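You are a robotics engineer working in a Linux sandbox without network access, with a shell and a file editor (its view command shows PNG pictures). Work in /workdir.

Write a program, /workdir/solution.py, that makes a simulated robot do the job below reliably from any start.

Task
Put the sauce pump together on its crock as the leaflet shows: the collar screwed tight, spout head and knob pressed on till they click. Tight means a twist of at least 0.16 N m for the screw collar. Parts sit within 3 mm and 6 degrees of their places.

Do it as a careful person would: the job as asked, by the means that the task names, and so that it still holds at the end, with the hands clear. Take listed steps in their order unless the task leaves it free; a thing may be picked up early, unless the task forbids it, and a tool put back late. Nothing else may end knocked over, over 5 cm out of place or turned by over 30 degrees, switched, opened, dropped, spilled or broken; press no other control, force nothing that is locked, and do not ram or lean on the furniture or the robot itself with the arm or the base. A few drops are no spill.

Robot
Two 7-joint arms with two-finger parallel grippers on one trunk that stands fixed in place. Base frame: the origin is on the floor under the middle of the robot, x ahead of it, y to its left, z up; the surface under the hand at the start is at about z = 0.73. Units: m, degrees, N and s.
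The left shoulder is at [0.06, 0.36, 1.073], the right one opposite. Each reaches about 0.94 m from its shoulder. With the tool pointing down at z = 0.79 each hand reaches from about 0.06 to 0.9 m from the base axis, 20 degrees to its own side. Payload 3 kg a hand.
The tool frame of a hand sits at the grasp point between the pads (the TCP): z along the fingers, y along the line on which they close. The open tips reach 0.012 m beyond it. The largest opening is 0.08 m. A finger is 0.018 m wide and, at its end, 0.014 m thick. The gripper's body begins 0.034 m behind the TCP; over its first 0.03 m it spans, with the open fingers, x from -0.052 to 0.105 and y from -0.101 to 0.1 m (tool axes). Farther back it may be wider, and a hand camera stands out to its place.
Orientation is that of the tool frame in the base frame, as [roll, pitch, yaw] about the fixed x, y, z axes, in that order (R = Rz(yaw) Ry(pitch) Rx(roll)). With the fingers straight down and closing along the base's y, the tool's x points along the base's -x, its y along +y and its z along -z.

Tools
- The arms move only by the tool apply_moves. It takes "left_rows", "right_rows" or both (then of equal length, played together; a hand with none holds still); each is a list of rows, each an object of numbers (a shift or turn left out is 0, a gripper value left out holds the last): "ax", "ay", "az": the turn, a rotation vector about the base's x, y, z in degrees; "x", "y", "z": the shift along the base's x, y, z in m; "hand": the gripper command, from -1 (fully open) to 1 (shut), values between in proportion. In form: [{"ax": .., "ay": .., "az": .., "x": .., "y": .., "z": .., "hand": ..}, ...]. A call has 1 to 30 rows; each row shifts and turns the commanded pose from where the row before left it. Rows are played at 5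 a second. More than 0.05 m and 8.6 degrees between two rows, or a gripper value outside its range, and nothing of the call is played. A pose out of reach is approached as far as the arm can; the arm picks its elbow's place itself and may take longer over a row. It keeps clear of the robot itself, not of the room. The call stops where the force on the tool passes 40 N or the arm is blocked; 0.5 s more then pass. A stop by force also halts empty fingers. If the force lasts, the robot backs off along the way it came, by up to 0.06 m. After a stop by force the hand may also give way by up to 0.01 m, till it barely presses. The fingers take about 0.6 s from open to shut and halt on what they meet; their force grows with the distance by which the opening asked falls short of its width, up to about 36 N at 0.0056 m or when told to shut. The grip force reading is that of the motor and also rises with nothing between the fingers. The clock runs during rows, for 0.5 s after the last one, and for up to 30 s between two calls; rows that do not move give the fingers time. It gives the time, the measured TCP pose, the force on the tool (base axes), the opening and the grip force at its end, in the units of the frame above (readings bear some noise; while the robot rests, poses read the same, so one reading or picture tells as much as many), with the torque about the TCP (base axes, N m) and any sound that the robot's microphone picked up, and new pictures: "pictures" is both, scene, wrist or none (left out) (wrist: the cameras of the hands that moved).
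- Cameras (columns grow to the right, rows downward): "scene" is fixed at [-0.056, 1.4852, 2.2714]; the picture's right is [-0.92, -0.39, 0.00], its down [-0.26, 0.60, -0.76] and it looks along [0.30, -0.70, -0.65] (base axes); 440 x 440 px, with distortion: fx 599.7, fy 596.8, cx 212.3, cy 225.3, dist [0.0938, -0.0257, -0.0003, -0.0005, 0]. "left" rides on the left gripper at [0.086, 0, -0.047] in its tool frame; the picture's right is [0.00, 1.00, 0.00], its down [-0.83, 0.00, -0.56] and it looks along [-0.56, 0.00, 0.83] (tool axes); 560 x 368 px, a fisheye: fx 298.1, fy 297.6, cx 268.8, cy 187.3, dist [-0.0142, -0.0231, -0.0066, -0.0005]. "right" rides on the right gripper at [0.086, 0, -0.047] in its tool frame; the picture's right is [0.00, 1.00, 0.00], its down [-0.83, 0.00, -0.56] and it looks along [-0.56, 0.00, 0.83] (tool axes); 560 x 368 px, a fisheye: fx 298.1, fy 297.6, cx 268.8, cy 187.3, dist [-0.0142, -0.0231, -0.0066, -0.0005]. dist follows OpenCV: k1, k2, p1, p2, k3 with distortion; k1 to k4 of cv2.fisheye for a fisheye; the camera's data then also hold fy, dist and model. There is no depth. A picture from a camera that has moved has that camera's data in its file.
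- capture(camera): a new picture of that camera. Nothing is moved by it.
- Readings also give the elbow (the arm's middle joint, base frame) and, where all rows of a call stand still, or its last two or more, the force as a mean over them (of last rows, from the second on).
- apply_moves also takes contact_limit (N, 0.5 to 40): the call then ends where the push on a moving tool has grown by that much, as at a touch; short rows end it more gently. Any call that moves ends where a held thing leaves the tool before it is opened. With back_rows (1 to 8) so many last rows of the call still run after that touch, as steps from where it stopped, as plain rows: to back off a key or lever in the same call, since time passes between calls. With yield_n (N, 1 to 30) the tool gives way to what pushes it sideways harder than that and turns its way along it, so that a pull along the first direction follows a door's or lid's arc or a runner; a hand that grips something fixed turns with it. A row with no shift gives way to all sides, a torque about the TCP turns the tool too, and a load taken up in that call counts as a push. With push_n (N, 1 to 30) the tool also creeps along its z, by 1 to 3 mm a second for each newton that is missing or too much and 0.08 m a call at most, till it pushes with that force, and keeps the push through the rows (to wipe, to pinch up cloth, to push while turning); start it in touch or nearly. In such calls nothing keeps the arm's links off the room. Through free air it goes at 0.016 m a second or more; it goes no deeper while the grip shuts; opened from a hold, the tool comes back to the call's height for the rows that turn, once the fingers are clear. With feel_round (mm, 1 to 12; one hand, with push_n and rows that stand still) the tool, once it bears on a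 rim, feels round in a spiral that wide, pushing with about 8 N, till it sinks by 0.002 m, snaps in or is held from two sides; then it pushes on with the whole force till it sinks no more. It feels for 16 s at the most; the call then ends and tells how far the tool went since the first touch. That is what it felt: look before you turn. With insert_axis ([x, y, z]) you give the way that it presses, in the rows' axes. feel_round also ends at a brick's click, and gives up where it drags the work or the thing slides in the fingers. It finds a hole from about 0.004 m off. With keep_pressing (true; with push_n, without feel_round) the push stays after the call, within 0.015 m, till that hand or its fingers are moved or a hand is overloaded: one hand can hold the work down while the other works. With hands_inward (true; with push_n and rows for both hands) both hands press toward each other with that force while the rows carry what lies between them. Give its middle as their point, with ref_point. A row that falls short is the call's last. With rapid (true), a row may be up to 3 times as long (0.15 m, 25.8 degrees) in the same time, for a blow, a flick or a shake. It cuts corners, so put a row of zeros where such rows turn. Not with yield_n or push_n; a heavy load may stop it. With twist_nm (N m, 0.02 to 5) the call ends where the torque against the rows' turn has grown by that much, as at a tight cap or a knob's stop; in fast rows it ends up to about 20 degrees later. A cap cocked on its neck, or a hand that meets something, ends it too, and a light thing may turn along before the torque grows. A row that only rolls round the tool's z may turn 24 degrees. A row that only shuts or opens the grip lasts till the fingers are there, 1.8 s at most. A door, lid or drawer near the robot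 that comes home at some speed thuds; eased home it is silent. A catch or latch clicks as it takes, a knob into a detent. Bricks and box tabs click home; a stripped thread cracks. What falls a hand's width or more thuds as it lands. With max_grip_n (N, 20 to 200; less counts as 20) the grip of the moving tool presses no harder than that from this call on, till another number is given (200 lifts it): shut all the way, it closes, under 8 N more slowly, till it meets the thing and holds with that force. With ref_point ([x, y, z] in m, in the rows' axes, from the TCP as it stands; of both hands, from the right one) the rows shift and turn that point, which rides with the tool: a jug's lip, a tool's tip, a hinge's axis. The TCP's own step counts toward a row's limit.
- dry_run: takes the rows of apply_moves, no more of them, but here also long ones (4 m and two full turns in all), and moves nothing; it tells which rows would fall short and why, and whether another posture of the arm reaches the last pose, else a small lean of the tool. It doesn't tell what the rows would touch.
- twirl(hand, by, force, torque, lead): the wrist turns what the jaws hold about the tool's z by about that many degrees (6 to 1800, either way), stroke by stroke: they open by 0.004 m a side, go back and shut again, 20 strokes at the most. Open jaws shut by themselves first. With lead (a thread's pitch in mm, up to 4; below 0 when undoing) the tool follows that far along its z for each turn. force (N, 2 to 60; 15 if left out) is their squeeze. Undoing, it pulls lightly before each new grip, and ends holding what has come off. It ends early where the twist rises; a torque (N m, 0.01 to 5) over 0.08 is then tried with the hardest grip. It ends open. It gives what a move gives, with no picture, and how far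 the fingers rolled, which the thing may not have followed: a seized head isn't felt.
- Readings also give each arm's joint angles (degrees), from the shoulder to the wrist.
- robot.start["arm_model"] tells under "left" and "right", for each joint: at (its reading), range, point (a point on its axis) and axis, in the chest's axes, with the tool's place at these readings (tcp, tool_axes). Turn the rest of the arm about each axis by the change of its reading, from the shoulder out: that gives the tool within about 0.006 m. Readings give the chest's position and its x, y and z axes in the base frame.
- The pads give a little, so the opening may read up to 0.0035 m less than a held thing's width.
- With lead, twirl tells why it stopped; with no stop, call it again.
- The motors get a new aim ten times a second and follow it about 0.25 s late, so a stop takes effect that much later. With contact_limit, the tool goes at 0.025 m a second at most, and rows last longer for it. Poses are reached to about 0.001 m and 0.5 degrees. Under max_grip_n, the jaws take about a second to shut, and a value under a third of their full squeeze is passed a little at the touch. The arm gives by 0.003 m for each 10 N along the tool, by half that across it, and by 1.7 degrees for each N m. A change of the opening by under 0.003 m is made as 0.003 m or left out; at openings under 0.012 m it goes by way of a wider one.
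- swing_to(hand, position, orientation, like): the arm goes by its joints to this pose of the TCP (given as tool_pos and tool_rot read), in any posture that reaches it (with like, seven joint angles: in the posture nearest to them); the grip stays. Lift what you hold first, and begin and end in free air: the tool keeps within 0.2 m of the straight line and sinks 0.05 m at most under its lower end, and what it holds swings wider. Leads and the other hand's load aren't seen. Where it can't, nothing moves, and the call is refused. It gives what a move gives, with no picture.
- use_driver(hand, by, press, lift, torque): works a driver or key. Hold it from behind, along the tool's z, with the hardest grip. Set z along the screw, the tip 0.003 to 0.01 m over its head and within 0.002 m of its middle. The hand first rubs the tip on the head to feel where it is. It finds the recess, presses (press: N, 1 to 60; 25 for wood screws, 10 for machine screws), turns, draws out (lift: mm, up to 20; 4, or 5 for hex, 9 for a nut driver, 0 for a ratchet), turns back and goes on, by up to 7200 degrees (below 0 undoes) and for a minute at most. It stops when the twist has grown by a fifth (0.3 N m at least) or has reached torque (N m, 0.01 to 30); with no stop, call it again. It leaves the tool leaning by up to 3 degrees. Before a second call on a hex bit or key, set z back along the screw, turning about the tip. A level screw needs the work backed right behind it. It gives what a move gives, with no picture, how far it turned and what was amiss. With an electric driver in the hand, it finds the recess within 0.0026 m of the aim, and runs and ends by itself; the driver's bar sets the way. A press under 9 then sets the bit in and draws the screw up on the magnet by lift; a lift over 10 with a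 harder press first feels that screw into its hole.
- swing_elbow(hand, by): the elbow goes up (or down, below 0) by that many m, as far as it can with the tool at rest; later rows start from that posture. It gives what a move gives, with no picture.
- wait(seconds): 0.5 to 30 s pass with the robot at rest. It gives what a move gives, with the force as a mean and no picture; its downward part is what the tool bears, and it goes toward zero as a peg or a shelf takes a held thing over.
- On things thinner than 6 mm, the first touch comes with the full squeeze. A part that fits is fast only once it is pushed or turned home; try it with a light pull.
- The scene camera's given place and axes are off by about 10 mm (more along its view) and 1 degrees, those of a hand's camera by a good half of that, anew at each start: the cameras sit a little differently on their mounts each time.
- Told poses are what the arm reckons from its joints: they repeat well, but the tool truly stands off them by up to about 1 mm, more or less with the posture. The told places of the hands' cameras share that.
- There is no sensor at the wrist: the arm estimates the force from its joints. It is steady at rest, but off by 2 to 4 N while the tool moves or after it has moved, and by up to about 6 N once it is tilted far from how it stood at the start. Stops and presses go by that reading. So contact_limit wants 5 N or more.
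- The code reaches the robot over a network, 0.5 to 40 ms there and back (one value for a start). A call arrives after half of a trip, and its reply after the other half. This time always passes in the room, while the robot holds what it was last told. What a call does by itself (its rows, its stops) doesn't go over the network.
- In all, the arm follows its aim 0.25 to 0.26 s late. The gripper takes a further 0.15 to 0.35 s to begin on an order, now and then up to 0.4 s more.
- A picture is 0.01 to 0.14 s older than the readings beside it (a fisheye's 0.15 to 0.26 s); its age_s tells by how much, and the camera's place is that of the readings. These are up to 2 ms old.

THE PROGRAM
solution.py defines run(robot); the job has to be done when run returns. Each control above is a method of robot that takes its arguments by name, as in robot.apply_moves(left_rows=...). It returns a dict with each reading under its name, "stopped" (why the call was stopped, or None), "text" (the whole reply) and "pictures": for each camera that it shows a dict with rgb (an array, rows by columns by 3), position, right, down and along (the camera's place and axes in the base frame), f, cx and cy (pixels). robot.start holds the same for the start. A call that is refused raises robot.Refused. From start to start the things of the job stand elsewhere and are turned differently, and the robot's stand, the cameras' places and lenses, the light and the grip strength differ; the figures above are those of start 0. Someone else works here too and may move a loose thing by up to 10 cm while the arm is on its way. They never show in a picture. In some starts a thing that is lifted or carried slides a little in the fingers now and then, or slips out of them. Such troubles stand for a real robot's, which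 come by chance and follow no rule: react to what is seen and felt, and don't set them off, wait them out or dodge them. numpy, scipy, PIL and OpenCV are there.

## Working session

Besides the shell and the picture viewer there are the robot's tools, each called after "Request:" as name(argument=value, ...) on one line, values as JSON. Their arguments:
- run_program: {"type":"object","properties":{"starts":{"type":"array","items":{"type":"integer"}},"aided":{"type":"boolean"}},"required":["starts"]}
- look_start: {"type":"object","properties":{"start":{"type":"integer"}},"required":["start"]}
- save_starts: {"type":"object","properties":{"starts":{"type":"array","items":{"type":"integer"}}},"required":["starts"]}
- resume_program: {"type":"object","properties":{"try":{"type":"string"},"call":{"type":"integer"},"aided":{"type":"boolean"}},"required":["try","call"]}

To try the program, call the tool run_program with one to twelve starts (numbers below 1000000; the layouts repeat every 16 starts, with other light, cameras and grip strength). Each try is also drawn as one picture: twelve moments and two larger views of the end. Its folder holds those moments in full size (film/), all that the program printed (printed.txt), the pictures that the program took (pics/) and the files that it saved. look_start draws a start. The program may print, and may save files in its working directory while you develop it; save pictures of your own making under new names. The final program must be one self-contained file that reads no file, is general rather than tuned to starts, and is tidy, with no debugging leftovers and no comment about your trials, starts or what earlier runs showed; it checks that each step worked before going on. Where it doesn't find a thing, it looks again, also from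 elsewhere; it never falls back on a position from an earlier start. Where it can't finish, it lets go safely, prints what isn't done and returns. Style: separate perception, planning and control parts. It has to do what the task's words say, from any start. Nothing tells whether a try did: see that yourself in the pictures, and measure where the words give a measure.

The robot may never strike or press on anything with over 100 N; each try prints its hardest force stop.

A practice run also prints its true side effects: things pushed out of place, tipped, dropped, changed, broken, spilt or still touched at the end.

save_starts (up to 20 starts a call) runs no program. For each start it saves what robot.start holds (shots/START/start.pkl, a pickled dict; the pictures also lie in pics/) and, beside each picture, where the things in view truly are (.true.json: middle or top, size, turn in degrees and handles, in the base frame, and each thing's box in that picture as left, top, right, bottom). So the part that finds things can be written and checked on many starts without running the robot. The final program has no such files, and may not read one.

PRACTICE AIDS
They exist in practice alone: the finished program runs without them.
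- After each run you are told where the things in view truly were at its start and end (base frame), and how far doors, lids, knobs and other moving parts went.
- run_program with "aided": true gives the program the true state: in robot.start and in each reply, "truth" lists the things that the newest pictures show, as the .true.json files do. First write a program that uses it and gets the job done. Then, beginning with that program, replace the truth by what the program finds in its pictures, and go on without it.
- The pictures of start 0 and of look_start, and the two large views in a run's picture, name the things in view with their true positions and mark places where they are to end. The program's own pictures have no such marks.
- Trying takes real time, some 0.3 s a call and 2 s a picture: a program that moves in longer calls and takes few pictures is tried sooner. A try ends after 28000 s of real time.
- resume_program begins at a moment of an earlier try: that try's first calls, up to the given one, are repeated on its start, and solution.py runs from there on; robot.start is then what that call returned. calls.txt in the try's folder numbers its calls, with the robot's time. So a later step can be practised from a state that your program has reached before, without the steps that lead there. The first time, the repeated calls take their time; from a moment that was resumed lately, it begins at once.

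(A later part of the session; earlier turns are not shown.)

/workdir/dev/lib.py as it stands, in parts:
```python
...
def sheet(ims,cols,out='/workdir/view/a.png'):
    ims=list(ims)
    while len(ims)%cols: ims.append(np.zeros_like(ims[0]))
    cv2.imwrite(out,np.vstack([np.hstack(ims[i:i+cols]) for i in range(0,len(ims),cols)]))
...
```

```bash
cd /workdir; cat dev/t76.py; cat dev/lib.py; ls runs/054_start4000/pics | grep png | tr '\n' ' '; cat runs/054_start4000/calls.txt | cut -c1-140 | sed -n 30,215p
```

```text
from lib import *
mod.trace=lambda *a:None
import json
from PIL import Image
def pic_view(f,M):
    p=json.load(open(f.replace('.png','.json'))); p['rgb']=np.array(Image.open(f).convert('RGB'))
    A=np.array([p[k] for k in('right','down','along')]); At=unit(np.array([[0,1,0],[-0.83,0,-0.56],[-0.56,0,0.83]]))
    rot=Rotation.from_matrix(A.T@At).as_matrix(); pos=np.array(p['position'])-rot@CAMERA
    return View(p,M[f.split('_')[-1][:-4]],pos,rot,0.08)
def first_scene(run):
    M={'left':Mount(),'right':Mount()}
    F=[f for f in sorted(glob.glob(f'/workdir/runs/{run}/pics/*.png')) if '/000_' not in f][:12]
    V=[pic_view(f,M) for f in F]; S=Scene(); ok=S.take_stock(V,[s.shape for s in STEPS],WORK_AREA)
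    return S,V,ok
def save(S,f): pickle.dump(([(b.shape.name,b.pos,b.rot) for b in S.bodies()],S.clutter.room,S.clutter.edge,S.label),open(f,'wb'))
def load(f):
    B,room,edge,label=pickle.load(open(f,'rb')); S=Scene(); B=[Body(BYNAME[n],p,r) for n,p,r in B]
    S.pump=B[:1]; S.loose={b.shape:b for b in B[1:]}; S.clutter=Clutter.__new__(Clutter); S.clutter.room,S.clutter.edge,S.label=room,edge,label
    return S
if __name__=='__main__':
    os.makedirs('/tmp/scenes',exist_ok=True)
    for run in sys.argv[1:]:
        S,V,ok=first_scene(run); save(S,f'/tmp/scenes/{run}.pkl'); P=Planner(S)
        print(run,ok,S.pump[0].pos.round(4),S.loose[HEAD].pos.round(4),[round(min(P.hardship(s),999)) for s in STEPS],flush=True)
import sys,glob,pickle,time,os
import numpy as np, cv2
ns={'__name__':'sol'}
import types
mod=types.ModuleType('sol'); sys.modules['sol']=mod
src=''.join(open(f).read() for f in sorted(glob.glob('/workdir/src/[a-y]_*.py')))
open('/tmp/sol_cat.py','w').write(src)
exec(compile(src,'/tmp/sol_cat.py','exec'),mod.__dict__)
globals().update({k:v for k,v in mod.__dict__.items() if not k.startswith('__')})
NAMES={'sauce crock':CROCK,'crock lid':LID,'pump barrel':BARREL,'valve ball':BALL,'pump spring':SPRING,'pump plunger':PLUNGER,'screw collar':COLLAR,'spout head':HEAD,'push knob':KNOB}
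def true_body(t):
    s=NAMES[t['name']]; p=np.array([*t['centre'][:2],t['foot_top_z'][0]]); R=turn('z',t['yaw']-90)
    if s is HEAD: p-=0.0325*R[:,0]
    return Body(s,p,R)
def rotm(r): return Rotation.from_euler('xyz',r,degrees=True).as_matrix()
def survey(f):
    d=pickle.load(open(f,'rb')); M={'left':Mount(),'right':Mount()}
    V=[View(v['pic'],M[v['arm']],np.array(v['pos']),rotm(v['rot']),v['width']) for v in d['views']]
    T={NAMES[t['name']].name:true_body(t) for t in d['truth'] if t['name'] in NAMES}
    return V,M,T,d
SURV=sorted(glob.glob('/workdir/runs/01[45]_*/survey.pkl'),key=lambda f:int(f.split('start')[1].split('/')[0]))
def draw(view,bodies,S=1,crop=None,col=(0,0,255),apart=3):
    im=cv2.resize(np.clip(view.rgb,0,255).astype('u1')[...,::-1],None,fx=S,fy=S,interpolation=cv2.INTER_CUBIC)
    m=cv2.resize(view.usable,None,fx=S,fy=S,interpolation=cv2.INTER_NEAREST); e=cv2.morphologyEx(m,cv2.MORPH_GRADIENT,np.ones((2,2)))>0; im[e]=(255,128,0)
    for b in bodies:
        for u in view.edges_of(b,apart,hiders=bodies)[1]:
            x,y=((u+.5)*S).astype(int)
            if 0<=x<im.shape[1] and 0<=y<im.shape[0]: im[y:y+1+(S>2),x:x+1+(S>2)]=col
    if crop is not None:
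        x0,y0,x1,y1=[int(c*S) for c in crop]; im=cv2.copyMakeBorder(im,600,600,600,600,0)[y0+600:y1+600,x0+600:x1+600]
    return np.ascontiguousarray(im[::-1,::-1])
def sheet(ims,cols,out='/workdir/view/a.png'):
    ims=list(ims)
    while len(ims)%cols: ims.append(np.zeros_like(ims[0]))
    cv2.imwrite(out,np.vstack([np.hstack(ims[i:i+cols]) for i in range(0,len(ims),cols)]))
BYNAME={s.name:s for s in SHAPES+(CROCK,)}
def stock(f):
    V,M,T,d=survey(f); m,b=pickle.load(open(f.replace('survey.pkl','stock.pkl'),'rb'))
    for k in M: M[k].__dict__.update(m[k])
    for v in V: v.update()
    return V,M,T,{n:Body(BYNAME[n],*x) for n,x in b.items()},d
def zoom(v,b,bodies,S=4,half=40):
    c=v.project(b.at(b.shape.height/2)); return draw(v,bodies,S,(int(c[0])-half,int(c[1])-half,int(c[0])+half,int(c[1])+half))
def inview(v,b):
    c=v.project(b.at(b.shape.height/2)); return 30<c[0]<530 and 20<c[1]<320 and v.usable[int(c[1]),int(c[0])]

def run_views(folder):
    out=[]
    with open(glob.glob(f'/workdir/runs/{folder}*')[0]+'/views.pkl','rb') as f:
        while True:
            try: d=pickle.load(f)
            except EOFError: break
            out.append(d)
    return out
def mkview(d,load=True):
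    m=Mount(); m.__dict__.update(d['mount']); h=d["held"]; return View(d["pic"],m,d["pos"],d["rot"],d["width"],Body(BYNAME[h[0]],d["pos"]+d["rot"]@h[1],d["rot"]@h[2]) if h and load else None)
def truths(d): return {NAMES[t['name']]:t for t in d['truth'] or [] if t['name'] in NAMES}
000_left.png 000_right.png 000_scene.png 004_left.png 007_left.png 010_left.png 012_left.png 015_left.png 017_left.png 021_right.png 024_right.png 026_right.png 029_right.png 032_right.png 034_right.png 037_right.png 050_left.png 052_left.png 055_left.png 057_left.png 060_left.png 062_left.png 066_right.png 068_right.png 071_right.png 073_right.png 076_right.png 078_right.png 082_left.png 084_left.png 086_left.png 089_left.png 091_left.png 094_left.png 098_right.png 101_right.png 103_right.png 105_right.png 108_right.png 110_right.png 116_left.png 119_left.png 125_left.png 129_left.png 135_right.png 137_right.png 139_right.png 141_right.png 144_right.png 146_right.png 149_left.png 151_left.png 154_left.png 156_left.png 158_left.png 160_left.png 164_left.png 169_right.png 171_right.png 174_right.png 176_right.png 178_right.png 180_right.png 185_left.png 187_left.png 189_left.png 191_left.png 193_left.png 195_left.png 199_left.png 30 88.3 s apply_moves
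31 89.8 s apply_moves
32 90.6 s apply_moves
33 91.7 s apply_moves
34 92.8 s apply_moves
35 93.9 s apply_moves
36 95.2 s apply_moves
37 98.7 s apply_moves
38 101.0 s apply_moves
39 102.0 s apply_moves
40 104.0 s apply_moves
41 104.9 s apply_moves
42 107.9 s apply_moves
43 108.8 s apply_moves
44 111.1 s apply_moves
45 112.0 s apply_moves
46 116.6 s apply_moves
47 117.5 s apply_moves
48 120.1 s apply_moves
49 121.0 s apply_moves
50 124.7 s apply_moves
51 127.2 s apply_moves
52 128.1 s apply_moves
53 130.1 s apply_moves
54 131.0 s apply_moves
55 133.9 s apply_moves
56 134.8 s apply_moves
57 137.2 s apply_moves
58 138.1 s apply_moves
59 142.6 s apply_moves
60 143.5 s apply_moves
61 146.1 s apply_moves
62 147.0 s apply_moves
63 180.7 s apply_moves
64 182.6 s apply_moves
65 183.5 s apply_moves
66 185.5 s apply_moves
67 186.4 s apply_moves
68 189.4 s apply_moves
69 190.3 s apply_moves
70 192.7 s apply_moves
71 193.6 s apply_moves
72 198.2 s apply_moves
73 199.1 s apply_moves
74 201.6 s apply_moves
75 202.5 s apply_moves
76 205.9 s apply_moves
77 208.0 s swing_to
78 209.9 s apply_moves
79 210.8 s apply_moves
80 213.5 s apply_moves
81 215.2 s apply_moves
82 218.1 s apply_moves
83 219.0 s apply_moves
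84 221.3 s apply_moves
85 222.3 s apply_moves
86 226.8 s apply_moves
87 227.7 s apply_moves
88 230.3 s apply_moves
89 231.2 s apply_moves
90 264.5 s apply_moves
91 264.5 s dry_run
92 264.6 s dry_run
93 267.9 s apply_moves
94 268.8 s apply_moves
95 272.0 s apply_moves
96 273.9 s apply_moves
97 274.8 s apply_moves
98 276.5 s apply_moves
99 278.0 s apply_moves
100 278.9 s apply_moves
101 280.5 s apply_moves
102 281.4 s apply_moves
103 282.6 s apply_moves
104 283.9 s apply_moves
105 288.3 s apply_moves
106 289.2 s apply_moves
107 290.9 s apply_moves
108 291.8 s apply_moves
109 298.2 s apply_moves
110 301.2 s apply_moves
111 302.9 s apply_moves
112 304.8 s apply_moves
113 305.8 s apply_moves
114 308.7 s apply_moves
115 309.6 s apply_moves
116 312.0 s apply_moves
117 312.9 s apply_moves
118 317.6 s apply_moves
119 318.5 s apply_moves
120 321.1 s apply_moves
121 322.0 s apply_moves
122 325.8 s apply_moves
123 328.2 s apply_moves
124 329.1 s apply_moves
125 331.1 s apply_moves
126 332.0 s apply_moves
127 335.0 s apply_moves
128 335.9 s apply_moves
129 338.2 s apply_moves
130 339.1 s apply_moves
131 343.9 s apply_moves
132 344.8 s apply_moves
133 347.4 s apply_moves
134 348.3 s apply_moves
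135 384.8 s apply_moves
136 387.2 s apply_moves
137 388.1 s apply_moves
138 389.9 s apply_moves
139 391.0 s apply_moves
140 397.4 s apply_moves
141 399.7 s apply_moves
142 400.6 s apply_moves
143 402.5 s apply_moves
144 403.4 s apply_moves
145 406.4 s apply_moves
146 407.3 s apply_moves
147 409.6 s apply_moves
148 410.6 s apply_moves
149 415.3 s apply_moves
150 416.2 s apply_moves
151 418.8 s apply_moves
152 419.7 s apply_moves
153 424.2 s apply_moves
154 427.1 s swing_to
155 429.4 s apply_moves
156 430.3 s apply_moves
157 432.3 s apply_moves
158 433.2 s apply_moves
159 436.2 s apply_moves
160 437.1 s apply_moves
161 439.4 s apply_moves
162 440.3 s apply_moves
163 444.9 s apply_moves
164 445.8 s apply_moves
165 448.4 s apply_moves
166 449.3 s apply_moves
167 485.8 s apply_moves
168 488.2 s apply_moves
169 489.1 s apply_moves
170 490.8 s apply_moves
171 492.0 s apply_moves
172 492.9 s apply_moves
173 499.2 s apply_moves
174 501.6 s swing_to
```

```bash
cd /workdir/dev; cat > t79.py <<'EOF'
from t76 import *
R='/workdir/runs/054_start4000/pics/'
names=['037_right','116_left','119_left','125_left','129_left','164_left','199_left','146_right','158_left']
ims=[]
for n in names:
    im=cv2.imread(R+n+'.png')[::-1,::-1].copy(); cv2.putText(im,n,(5,20),0,0.6,(0,0,255),2); ims.append(im)
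sheet(ims,3)
EOF
python t79.py
```

```text
(no output)
```

View /workdir/view/a.png

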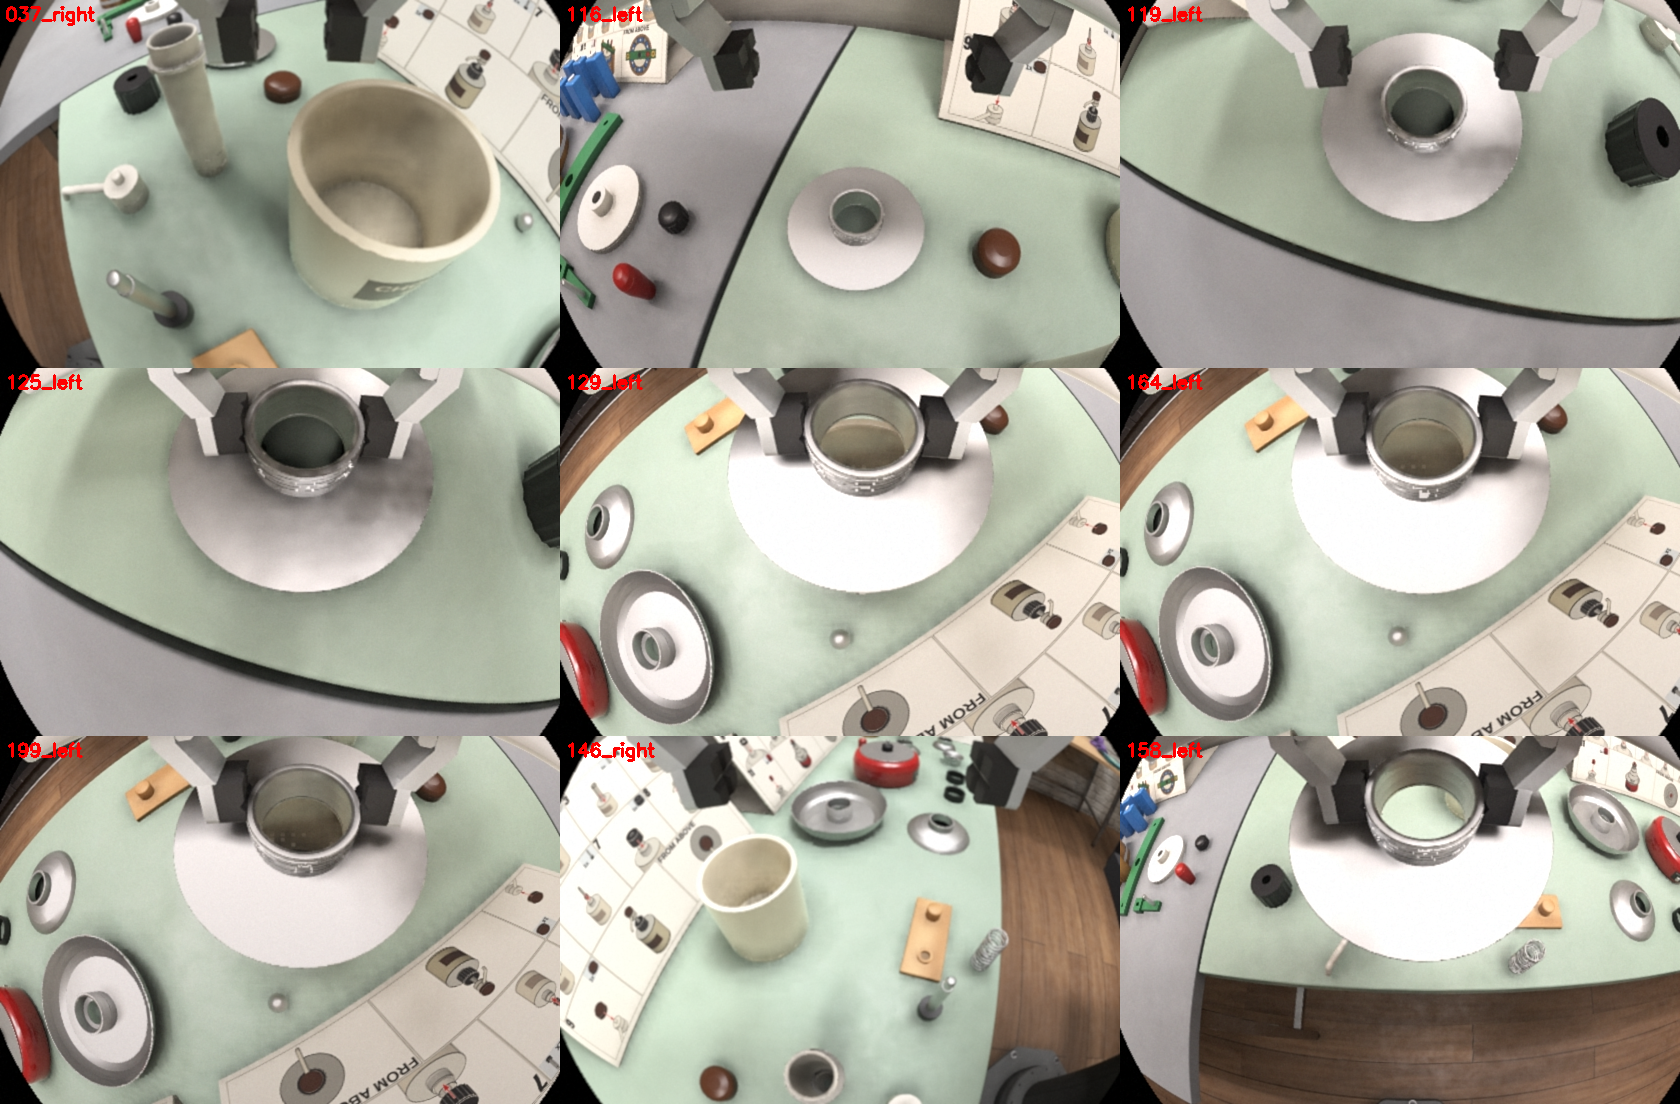

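```bash
cd /workdir; cat src/c_perc.py
```

```text
# ======================================================================================
# Perception
# ======================================================================================

PAD_MIDDLE = np.array([0.0, 0.0, 0.005])


def finger_boxes(opening):
    """The two fingers as boxes ((x0, x1), (y0, y1), (z0, z1)) in the tool frame."""
    half = opening / 2
    sizes = ((0.009, 0.015, -0.010, 0.012), (0.010, 0.022, -0.020, -0.010), (0.011, 0.027, -0.034, -0.020))
    return [((-x, x), (sign * half, sign * (half + thick)), (z0, z1))
            for sign in (-1, 1) for x, thick, z0, z1 in sizes]


@dataclass
class Mount:
    """How a wrist camera truly sits: shift and turn (radians) from its told place, in its own axes."""
    error: np.ndarray = field(default_factory=lambda: np.zeros(6))
    spread: np.ndarray = field(default_factory=lambda: np.array([0.005] * 3 + [0.015] * 3))
    table_hue: np.ndarray = None


class View:
    """One wrist picture, with its camera and the edge field that the shapes are matched against."""

    def __init__(self, picture, mount, tool_pos, tool_rot, opening, load=None):
        self.mount, self.tool_pos, self.tool_rot, self.opening, self.load = mount, tool_pos, tool_rot, opening, load
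        self.told_eye = np.array(picture["position"], float)
        self.told_axes = Rotation.from_matrix([picture[k] for k in ("right", "down", "along")]).as_matrix()
        self.focal = np.array([picture["f"], picture["fy"]], np.float32)
        self.centre = np.array([picture["cx"], picture["cy"]], np.float32)
        self.lens = [float(k) for k in picture["dist"]]
        self.rgb = cv2.GaussianBlur(np.asarray(picture["rgb"], np.float32), (0, 0), 0.8)
        self.tone, self.light = np.sqrt(self.rgb + 4), np.log(self.rgb.mean(2) + 8)
        self.glare = cv2.erode((self.rgb.min(2) > 240).astype(np.uint8), np.ones((5, 5)))   # no edge can show there
        red, green, blue = np.log(cv2.GaussianBlur(self.rgb, (0, 0), 0.8) + 8).transpose(2, 0, 1)
        self.hue = np.dstack([green - (red + blue) / 2, red - blue])
        gx, gy = (cv2.Scharr(self.tone, -1, *order) / 32 for order in ((1, 0), (0, 1)))
        xx, yy, xy = (cv2.GaussianBlur(p.sum(2), (0, 0), 0.6) for p in (gx * gx, gy * gy, gx * gy))
        self.faint = max(0.10, 2.5 * float(np.sqrt(np.percentile(xx + yy, 30))))
        self.directions = np.dstack([xx - yy, 2 * xy]) / (xx + yy + self.faint ** 2)[..., None]
        self.update()

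    def update(self):
        """Takes over the mount's present calibration."""
        self.eye = self.told_eye + self.mount.error[:3] @ self.told_axes
        self.axes = Rotation.from_rotvec(self.mount.error[3:]).as_matrix().T @ self.told_axes
        rows, columns = np.indices(self.rgb.shape[:2])
        usable = (np.hypot(columns - self.centre[0], rows - self.centre[1]) < 280) & (rows < 335)
        usable = np.pad(usable[2:-2, 2:-2], 2).astype(np.uint8)
        margin = 0.001 + self.mount.spread[:3].max()
        for box in finger_boxes(self.opening):
            corners = itertools.product(*[(min(side) - margin, max(side) + margin) for side in box])
            self.blank(usable, self.tool_pos + np.array(list(corners)) @ self.tool_rot.T)
        self.usable = usable * cv2.erode(self.clear_of([self.load] if self.load else []), np.ones((5, 5)))

    @cached_property
    def green(self):
        """A mask of the pixels that have the table's colour."""
        alike = (np.abs(self.hue - self.mount.table_hue) < [0.04, 0.08]).all(2)
        return (alike & (self.light > np.median(self.light) - 0.8)).astype(np.uint8)

    @cached_property
    def table_light(self):
        return np.median(self.light[self.green > 0] if self.green.any() else self.light)

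    def blank(self, mask, points):
        cv2.fillConvexPoly(mask, cv2.convexHull(np.round(self.project(points)).astype(np.int32)), 0)

    def clear_of(self, bodies):
        """A mask of the pixels that none of the bodies covers."""
        mask = np.ones(self.rgb.shape[:2], np.uint8)
        for start, end, radius in itertools.chain.from_iterable(body.cylinders() for body in bodies):
            rings = [ring(middle, radius, unit(end - start)) for middle in np.linspace(start, end, 4)]
            self.blank(mask, np.vstack(rings))
        return mask

    def project(self, points):
        q = (points - self.eye.astype(points.dtype)) @ self.axes.T.astype(points.dtype)
        r = np.hypot(q[..., 0], q[..., 1]) + 1e-9
        angle = np.minimum(np.arctan2(r, q[..., 2]), 1.3)
        a2, (k1, k2, k3, k4) = angle * angle, self.lens
        scale = angle * (1 + a2 * (k1 + a2 * (k2 + a2 * (k3 + a2 * k4)))) / r
        return q[..., :2] * scale[..., None] * self.focal + self.centre

    def rays(self, pixels):
        bent = (pixels - self.centre) / self.focal
        flat = cv2.fisheye.undistortPoints(bent[None], np.eye(3), np.array(self.lens))[0]
        return unit(np.insert(flat, 2, 1.0, axis=1)) @ self.axes

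    def unmasked(self):
        """The same view with the fingers and what they hold left in."""
        view = copy.copy(self)
        view.usable = np.pad(np.ones_like(self.usable)[2:-2, 2:-2], 2)
        return view

    def slopes(self, points, normals):
        """How many pixels each point moves along its normal for a metre along each of the base's axes."""
        pixels = self.project(points)
        return np.stack([((self.project(points + 1e-5 * e) - pixels) * normals).sum(1) / 1e-5 for e in np.eye(3)], 1)

    def edges_of(self, body, pixels_apart, round_only=False, hiders=()):
        """The body's visible edge points, with their pixels and their normals in the picture."""
        step = pixels_apart * np.linalg.norm(body.middle - self.eye) / self.focal[0]
        points, tangents = body.outline(self.eye, step, round_only)
        self._ids = body.shape._ids  # DEV
        for other in hiders:
            if other is not body:
                seen = ~other.hides(self.eye, points)
                points, tangents = points[seen], tangents[seen]
                self._ids = self._ids[seen]  # DEV
        pixels = self.project(points)
        along = unit(self.project(points + 1e-4 * tangents) - pixels)
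        return points, pixels, along[:, ::-1] * [1, -1]

    def field(self, covered=()):
        """Edge directions and a weight for each pixel, without those that the given bodies cover."""
        usable = self.usable * (1 - self.glare) * self.clear_of(covered)
        return np.dstack([self.directions, np.ones_like(usable)]) * usable[..., None]


def sample(image, pixels, mode=cv2.INTER_LINEAR):
    """The image's values at an array of pixels with two leading dimensions; zero outside."""
    return cv2.remap(image, np.ascontiguousarray(pixels, np.float32), None, mode)


def votes(body, views, fields, shifts, pixels_apart=3, round_only=False, hiders=()):
    """Per view and shift of the body: the edge points that the picture bears out, and those it can judge."""
    agreeing, judged = np.zeros((2, len(views), len(shifts)))
    for i, (view, edge_field) in enumerate(zip(views, fields)):
        points, _, normals = view.edges_of(body, pixels_apart, round_only, hiders)
        if len(points):
            seen = sample(edge_field, view.project((points + shifts[:, None]).astype(np.float32)))
            agreeing[i] = seen[..., 0] @ (normals[:, 0] ** 2 - normals[:, 1] ** 2)
            agreeing[i] += seen[..., 1] @ (2 * normals.prod(1))
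            judged[i] = 0.92 * seen[..., 2].sum(1) + 0.08 * len(points)
    return agreeing, judged


def match(body, views, fields=None, shifts=np.zeros((1, 3)), **options):
    """For each shift of the body, how well its edges agree with the pictures (0 to 1)."""
    agreeing, judged = votes(body, views, fields or [view.field() for view in views], shifts, **options)
    return agreeing.sum(0) / (judged.sum(0) + 1)


def scan(body, views, fields, area, slack=0.0, round_only=False, cell=0.003, tile=20):
    """Tries the body all over an area ((x0, x1), (y0, y1)); gives the best places with their scores."""
    body = body.shifted(-body.middle * [1, 1, 0])
    xs, ys = (np.arange(low, high, cell) for low, high in area)
    agreeing, judged = np.zeros((2, len(views), len(xs), len(ys)))
    for i, j in itertools.product(range(0, len(xs), tile), range(0, len(ys), tile)):
        grid = np.stack(np.meshgrid(xs[i:i + tile], ys[j:j + tile], 0.0, indexing="ij"), -1)[:, :, 0]
        middle = grid.mean((0, 1))
        counts = votes(body.shifted(middle), views, fields, grid.reshape(-1, 3) - middle, 6, round_only)
        for total, count in zip((agreeing, judged), counts):
            total[:, i:i + tile, j:j + tile] = count.reshape(len(views), *grid.shape[:2])
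    if slack:
        width = 1 + 2 * round(slack / cell)
        agreeing = ndimage.uniform_filter(ndimage.maximum_filter(agreeing, (1, width, width)), (1, width, width))
    score = agreeing.sum(0) / (judged.sum(0) + 1)
    peaks = np.argwhere(score == ndimage.maximum_filter(score, 7))
    peaks = sorted(peaks, key=lambda peak: -score[tuple(peak)])[:16]
    return [(score[i, j], body.shifted([xs[i], ys[j], 0.0])) for i, j in peaks]


def edge_offsets(view, body, reach, hiders):
    """Searches across the body's edges for the picture's; gives the points, normals and offsets found."""
    points, pixels, normals = view.edges_of(body, 3, hiders=hiders)
    if not len(points):
        return points, normals, np.zeros(0), 0
    steps = np.arange(-reach - 0.5, reach + 0.6, 0.25)
    lines = pixels[:, None] + steps[:, None] * normals[:, None]
    across, along = 0.6 * normals[:, None], 0.6 * normals[:, None, ::-1] * [1, -1]

    def change(offset):
        ahead, behind = (sample(view.tone, lines + s * offset, cv2.INTER_CUBIC) for s in (1, -1))
        return np.linalg.norm(ahead - behind, axis=2) / 1.2

    slope, skew = change(across), change(along)
    before, here, after = slope[:, :-2], slope[:, 1:-1], slope[:, 2:]
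    merit = (here >= before) * (here > after) * (here > view.faint) * (here > 1.5 * skew[:, 1:-1])
    merit = merit * np.sqrt(here) * np.exp(-0.7 * (steps[1:-1] / reach) ** 2)
    pick = (np.arange(len(points)), merit.argmax(1))
    bend = before[pick] - 2 * here[pick] + after[pick] - 1e-9
    offsets = steps[1:-1][pick[1]] + 0.125 * (before[pick] - after[pick]) / bend
    judged = sample(view.usable, lines, cv2.INTER_NEAREST).min(1) > 0
    found = judged & (merit[pick] > 0)
    view._ids = view._ids[found]  # DEV
    blinded = sample(view.glare, pixels[None], cv2.INTER_NEAREST)[0] > 0
    return points[found], normals[found], offsets[found], (judged & (found | ~blinded)).sum()


def quality(body, views, hiders=()):
    """The share of the body's visible edges that lie sharply on edges of the pictures."""
    results = [edge_offsets(view, body, 2, hiders) for view in views]
    return sum(np.exp(-(r[2] / 1.1) ** 2).sum() for r in results) / (sum(r[3] for r in results) + 10)


def colouring(body, views, hiders=()):
    """How much redder and how much lighter than the table the body looks."""
    values = []
    for view in views:
        points = np.array([middle for middle, _, _ in body.beads()])
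        points = points[~np.any([other.hides(view.eye, points) for other in hiders if other is not body]
                                + [np.zeros(len(points), bool)], 0)]
        if len(points):
            pixels = view.project(points)[None]
            seen = sample(view.usable, pixels, cv2.INTER_NEAREST) > 0
            redder = sample(view.hue, pixels)[seen][:, 1] - view.mount.table_hue[1]
            values.extend(zip(redder, sample(view.light, pixels)[seen] - view.table_light))
    return np.median(values, 0) if values else np.zeros(2)


@dataclass
class Unknown:
    """A body to be fitted, with how far it may shift and turn (radians) along the given axes."""
    body: Body
    spread: np.ndarray
    axes: np.ndarray = field(default_factory=lambda: np.eye(3))
    pivot: np.ndarray = None


def resting(body, lift=0.0003):
    """A body that may slide and spin on its support."""
    spin = 0.3 if body.shape.spout or body.lies else 1e-4
    return Unknown(body, np.array([0.02, 0.02, lift, 1e-4, 1e-4, spin]))


def fit(unknowns, views, reaches, hiders=(), calibrate=False):
    """Moves the bodies, and on request the cameras' mounts, till the edges lie on the pictures'."""
    mounts = list({id(view.mount): view.mount for view in views}.values()) if calibrate else []
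    spread = np.concatenate([u.spread for u in unknowns] + [m.spread for m in mounts])
    hiders = [u.body for u in unknowns] + list(hiders)
    pivots = [u.body.pos.copy() if u.pivot is None else u.pivot.copy() for u in unknowns]
    moved = np.zeros(len(spread))
    for reach in reaches:
        blocks, offsets = [], []
        for view, (i, unknown) in itertools.product(views, enumerate(unknowns)):
            points, normals, found, _ = edge_offsets(view, unknown.body, reach, hiders)
            slope = view.slopes(points, normals)
            block = np.zeros((len(points), len(spread)))
            block[:, 6 * i:6 * i + 6] = np.hstack([slope @ unknown.axes,
                                                   np.cross(points - pivots[i], slope) @ unknown.axes])
            for j, mount in enumerate(mounts, len(unknowns)):
                if mount is view.mount:
                    block[:, 6 * j:6 * j + 6] = -np.hstack([slope @ view.axes.T,
                                                            np.cross(points - view.eye, slope) @ view.axes.T])
            blocks.append(block)
            offsets.append(found)
        jacobian, offsets = np.vstack(blocks), np.concatenate(offsets)
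        step = np.zeros(len(spread))
        for _ in range(4):
            weight = 0.5 / (1 + ((offsets - jacobian @ step) / max(0.5, reach / 3)) ** 2)
            information = (jacobian.T * weight) @ jacobian + np.diag(spread ** -2)
            step = np.linalg.solve(information, (jacobian.T * weight) @ offsets - moved / spread ** 2)
        moved += step
        for unknown, pivot, change in zip(unknowns, pivots, step.reshape(-1, 6)):
            shift, rotation = unknown.axes @ change[:3], Rotation.from_rotvec(unknown.axes @ change[3:]).as_matrix()
            after = unknown.body.turned(rotation, pivot).shifted(shift)
            unknown.body.pos, unknown.body.rot = after.pos, after.rot
            pivot += shift
        for mount, change in zip(mounts, step.reshape(-1, 6)[len(unknowns):]):
            mount.error = mount.error + change
        for view in views if calibrate else ():
            view.update()
    return np.sqrt(np.diag(np.linalg.inv(information))).reshape(-1, 6)


def table_grid(area, cell):
    return np.stack(np.meshgrid(*(np.arange(low, high, cell) for low, high in area), TABLE, indexing="ij"), -1)[:, :, 0]


def learn_table_hue(mount, views):
    """The table's colour as this camera sees it: the commonest in the middle of the work area."""
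    grid, hues = table_grid(((0.5, 0.8), (-0.22, 0.22)), 0.006), []
    for view in views:
        if view.mount is mount:
            pixels = view.project(grid)
            fair = (sample(view.usable, pixels, cv2.INTER_NEAREST) > 0) & (sample(view.rgb, pixels).max(2) < 248)
            hues.append(sample(view.hue, pixels)[fair])
    mount.table_hue = np.median(np.vstack(hues), 0)
```

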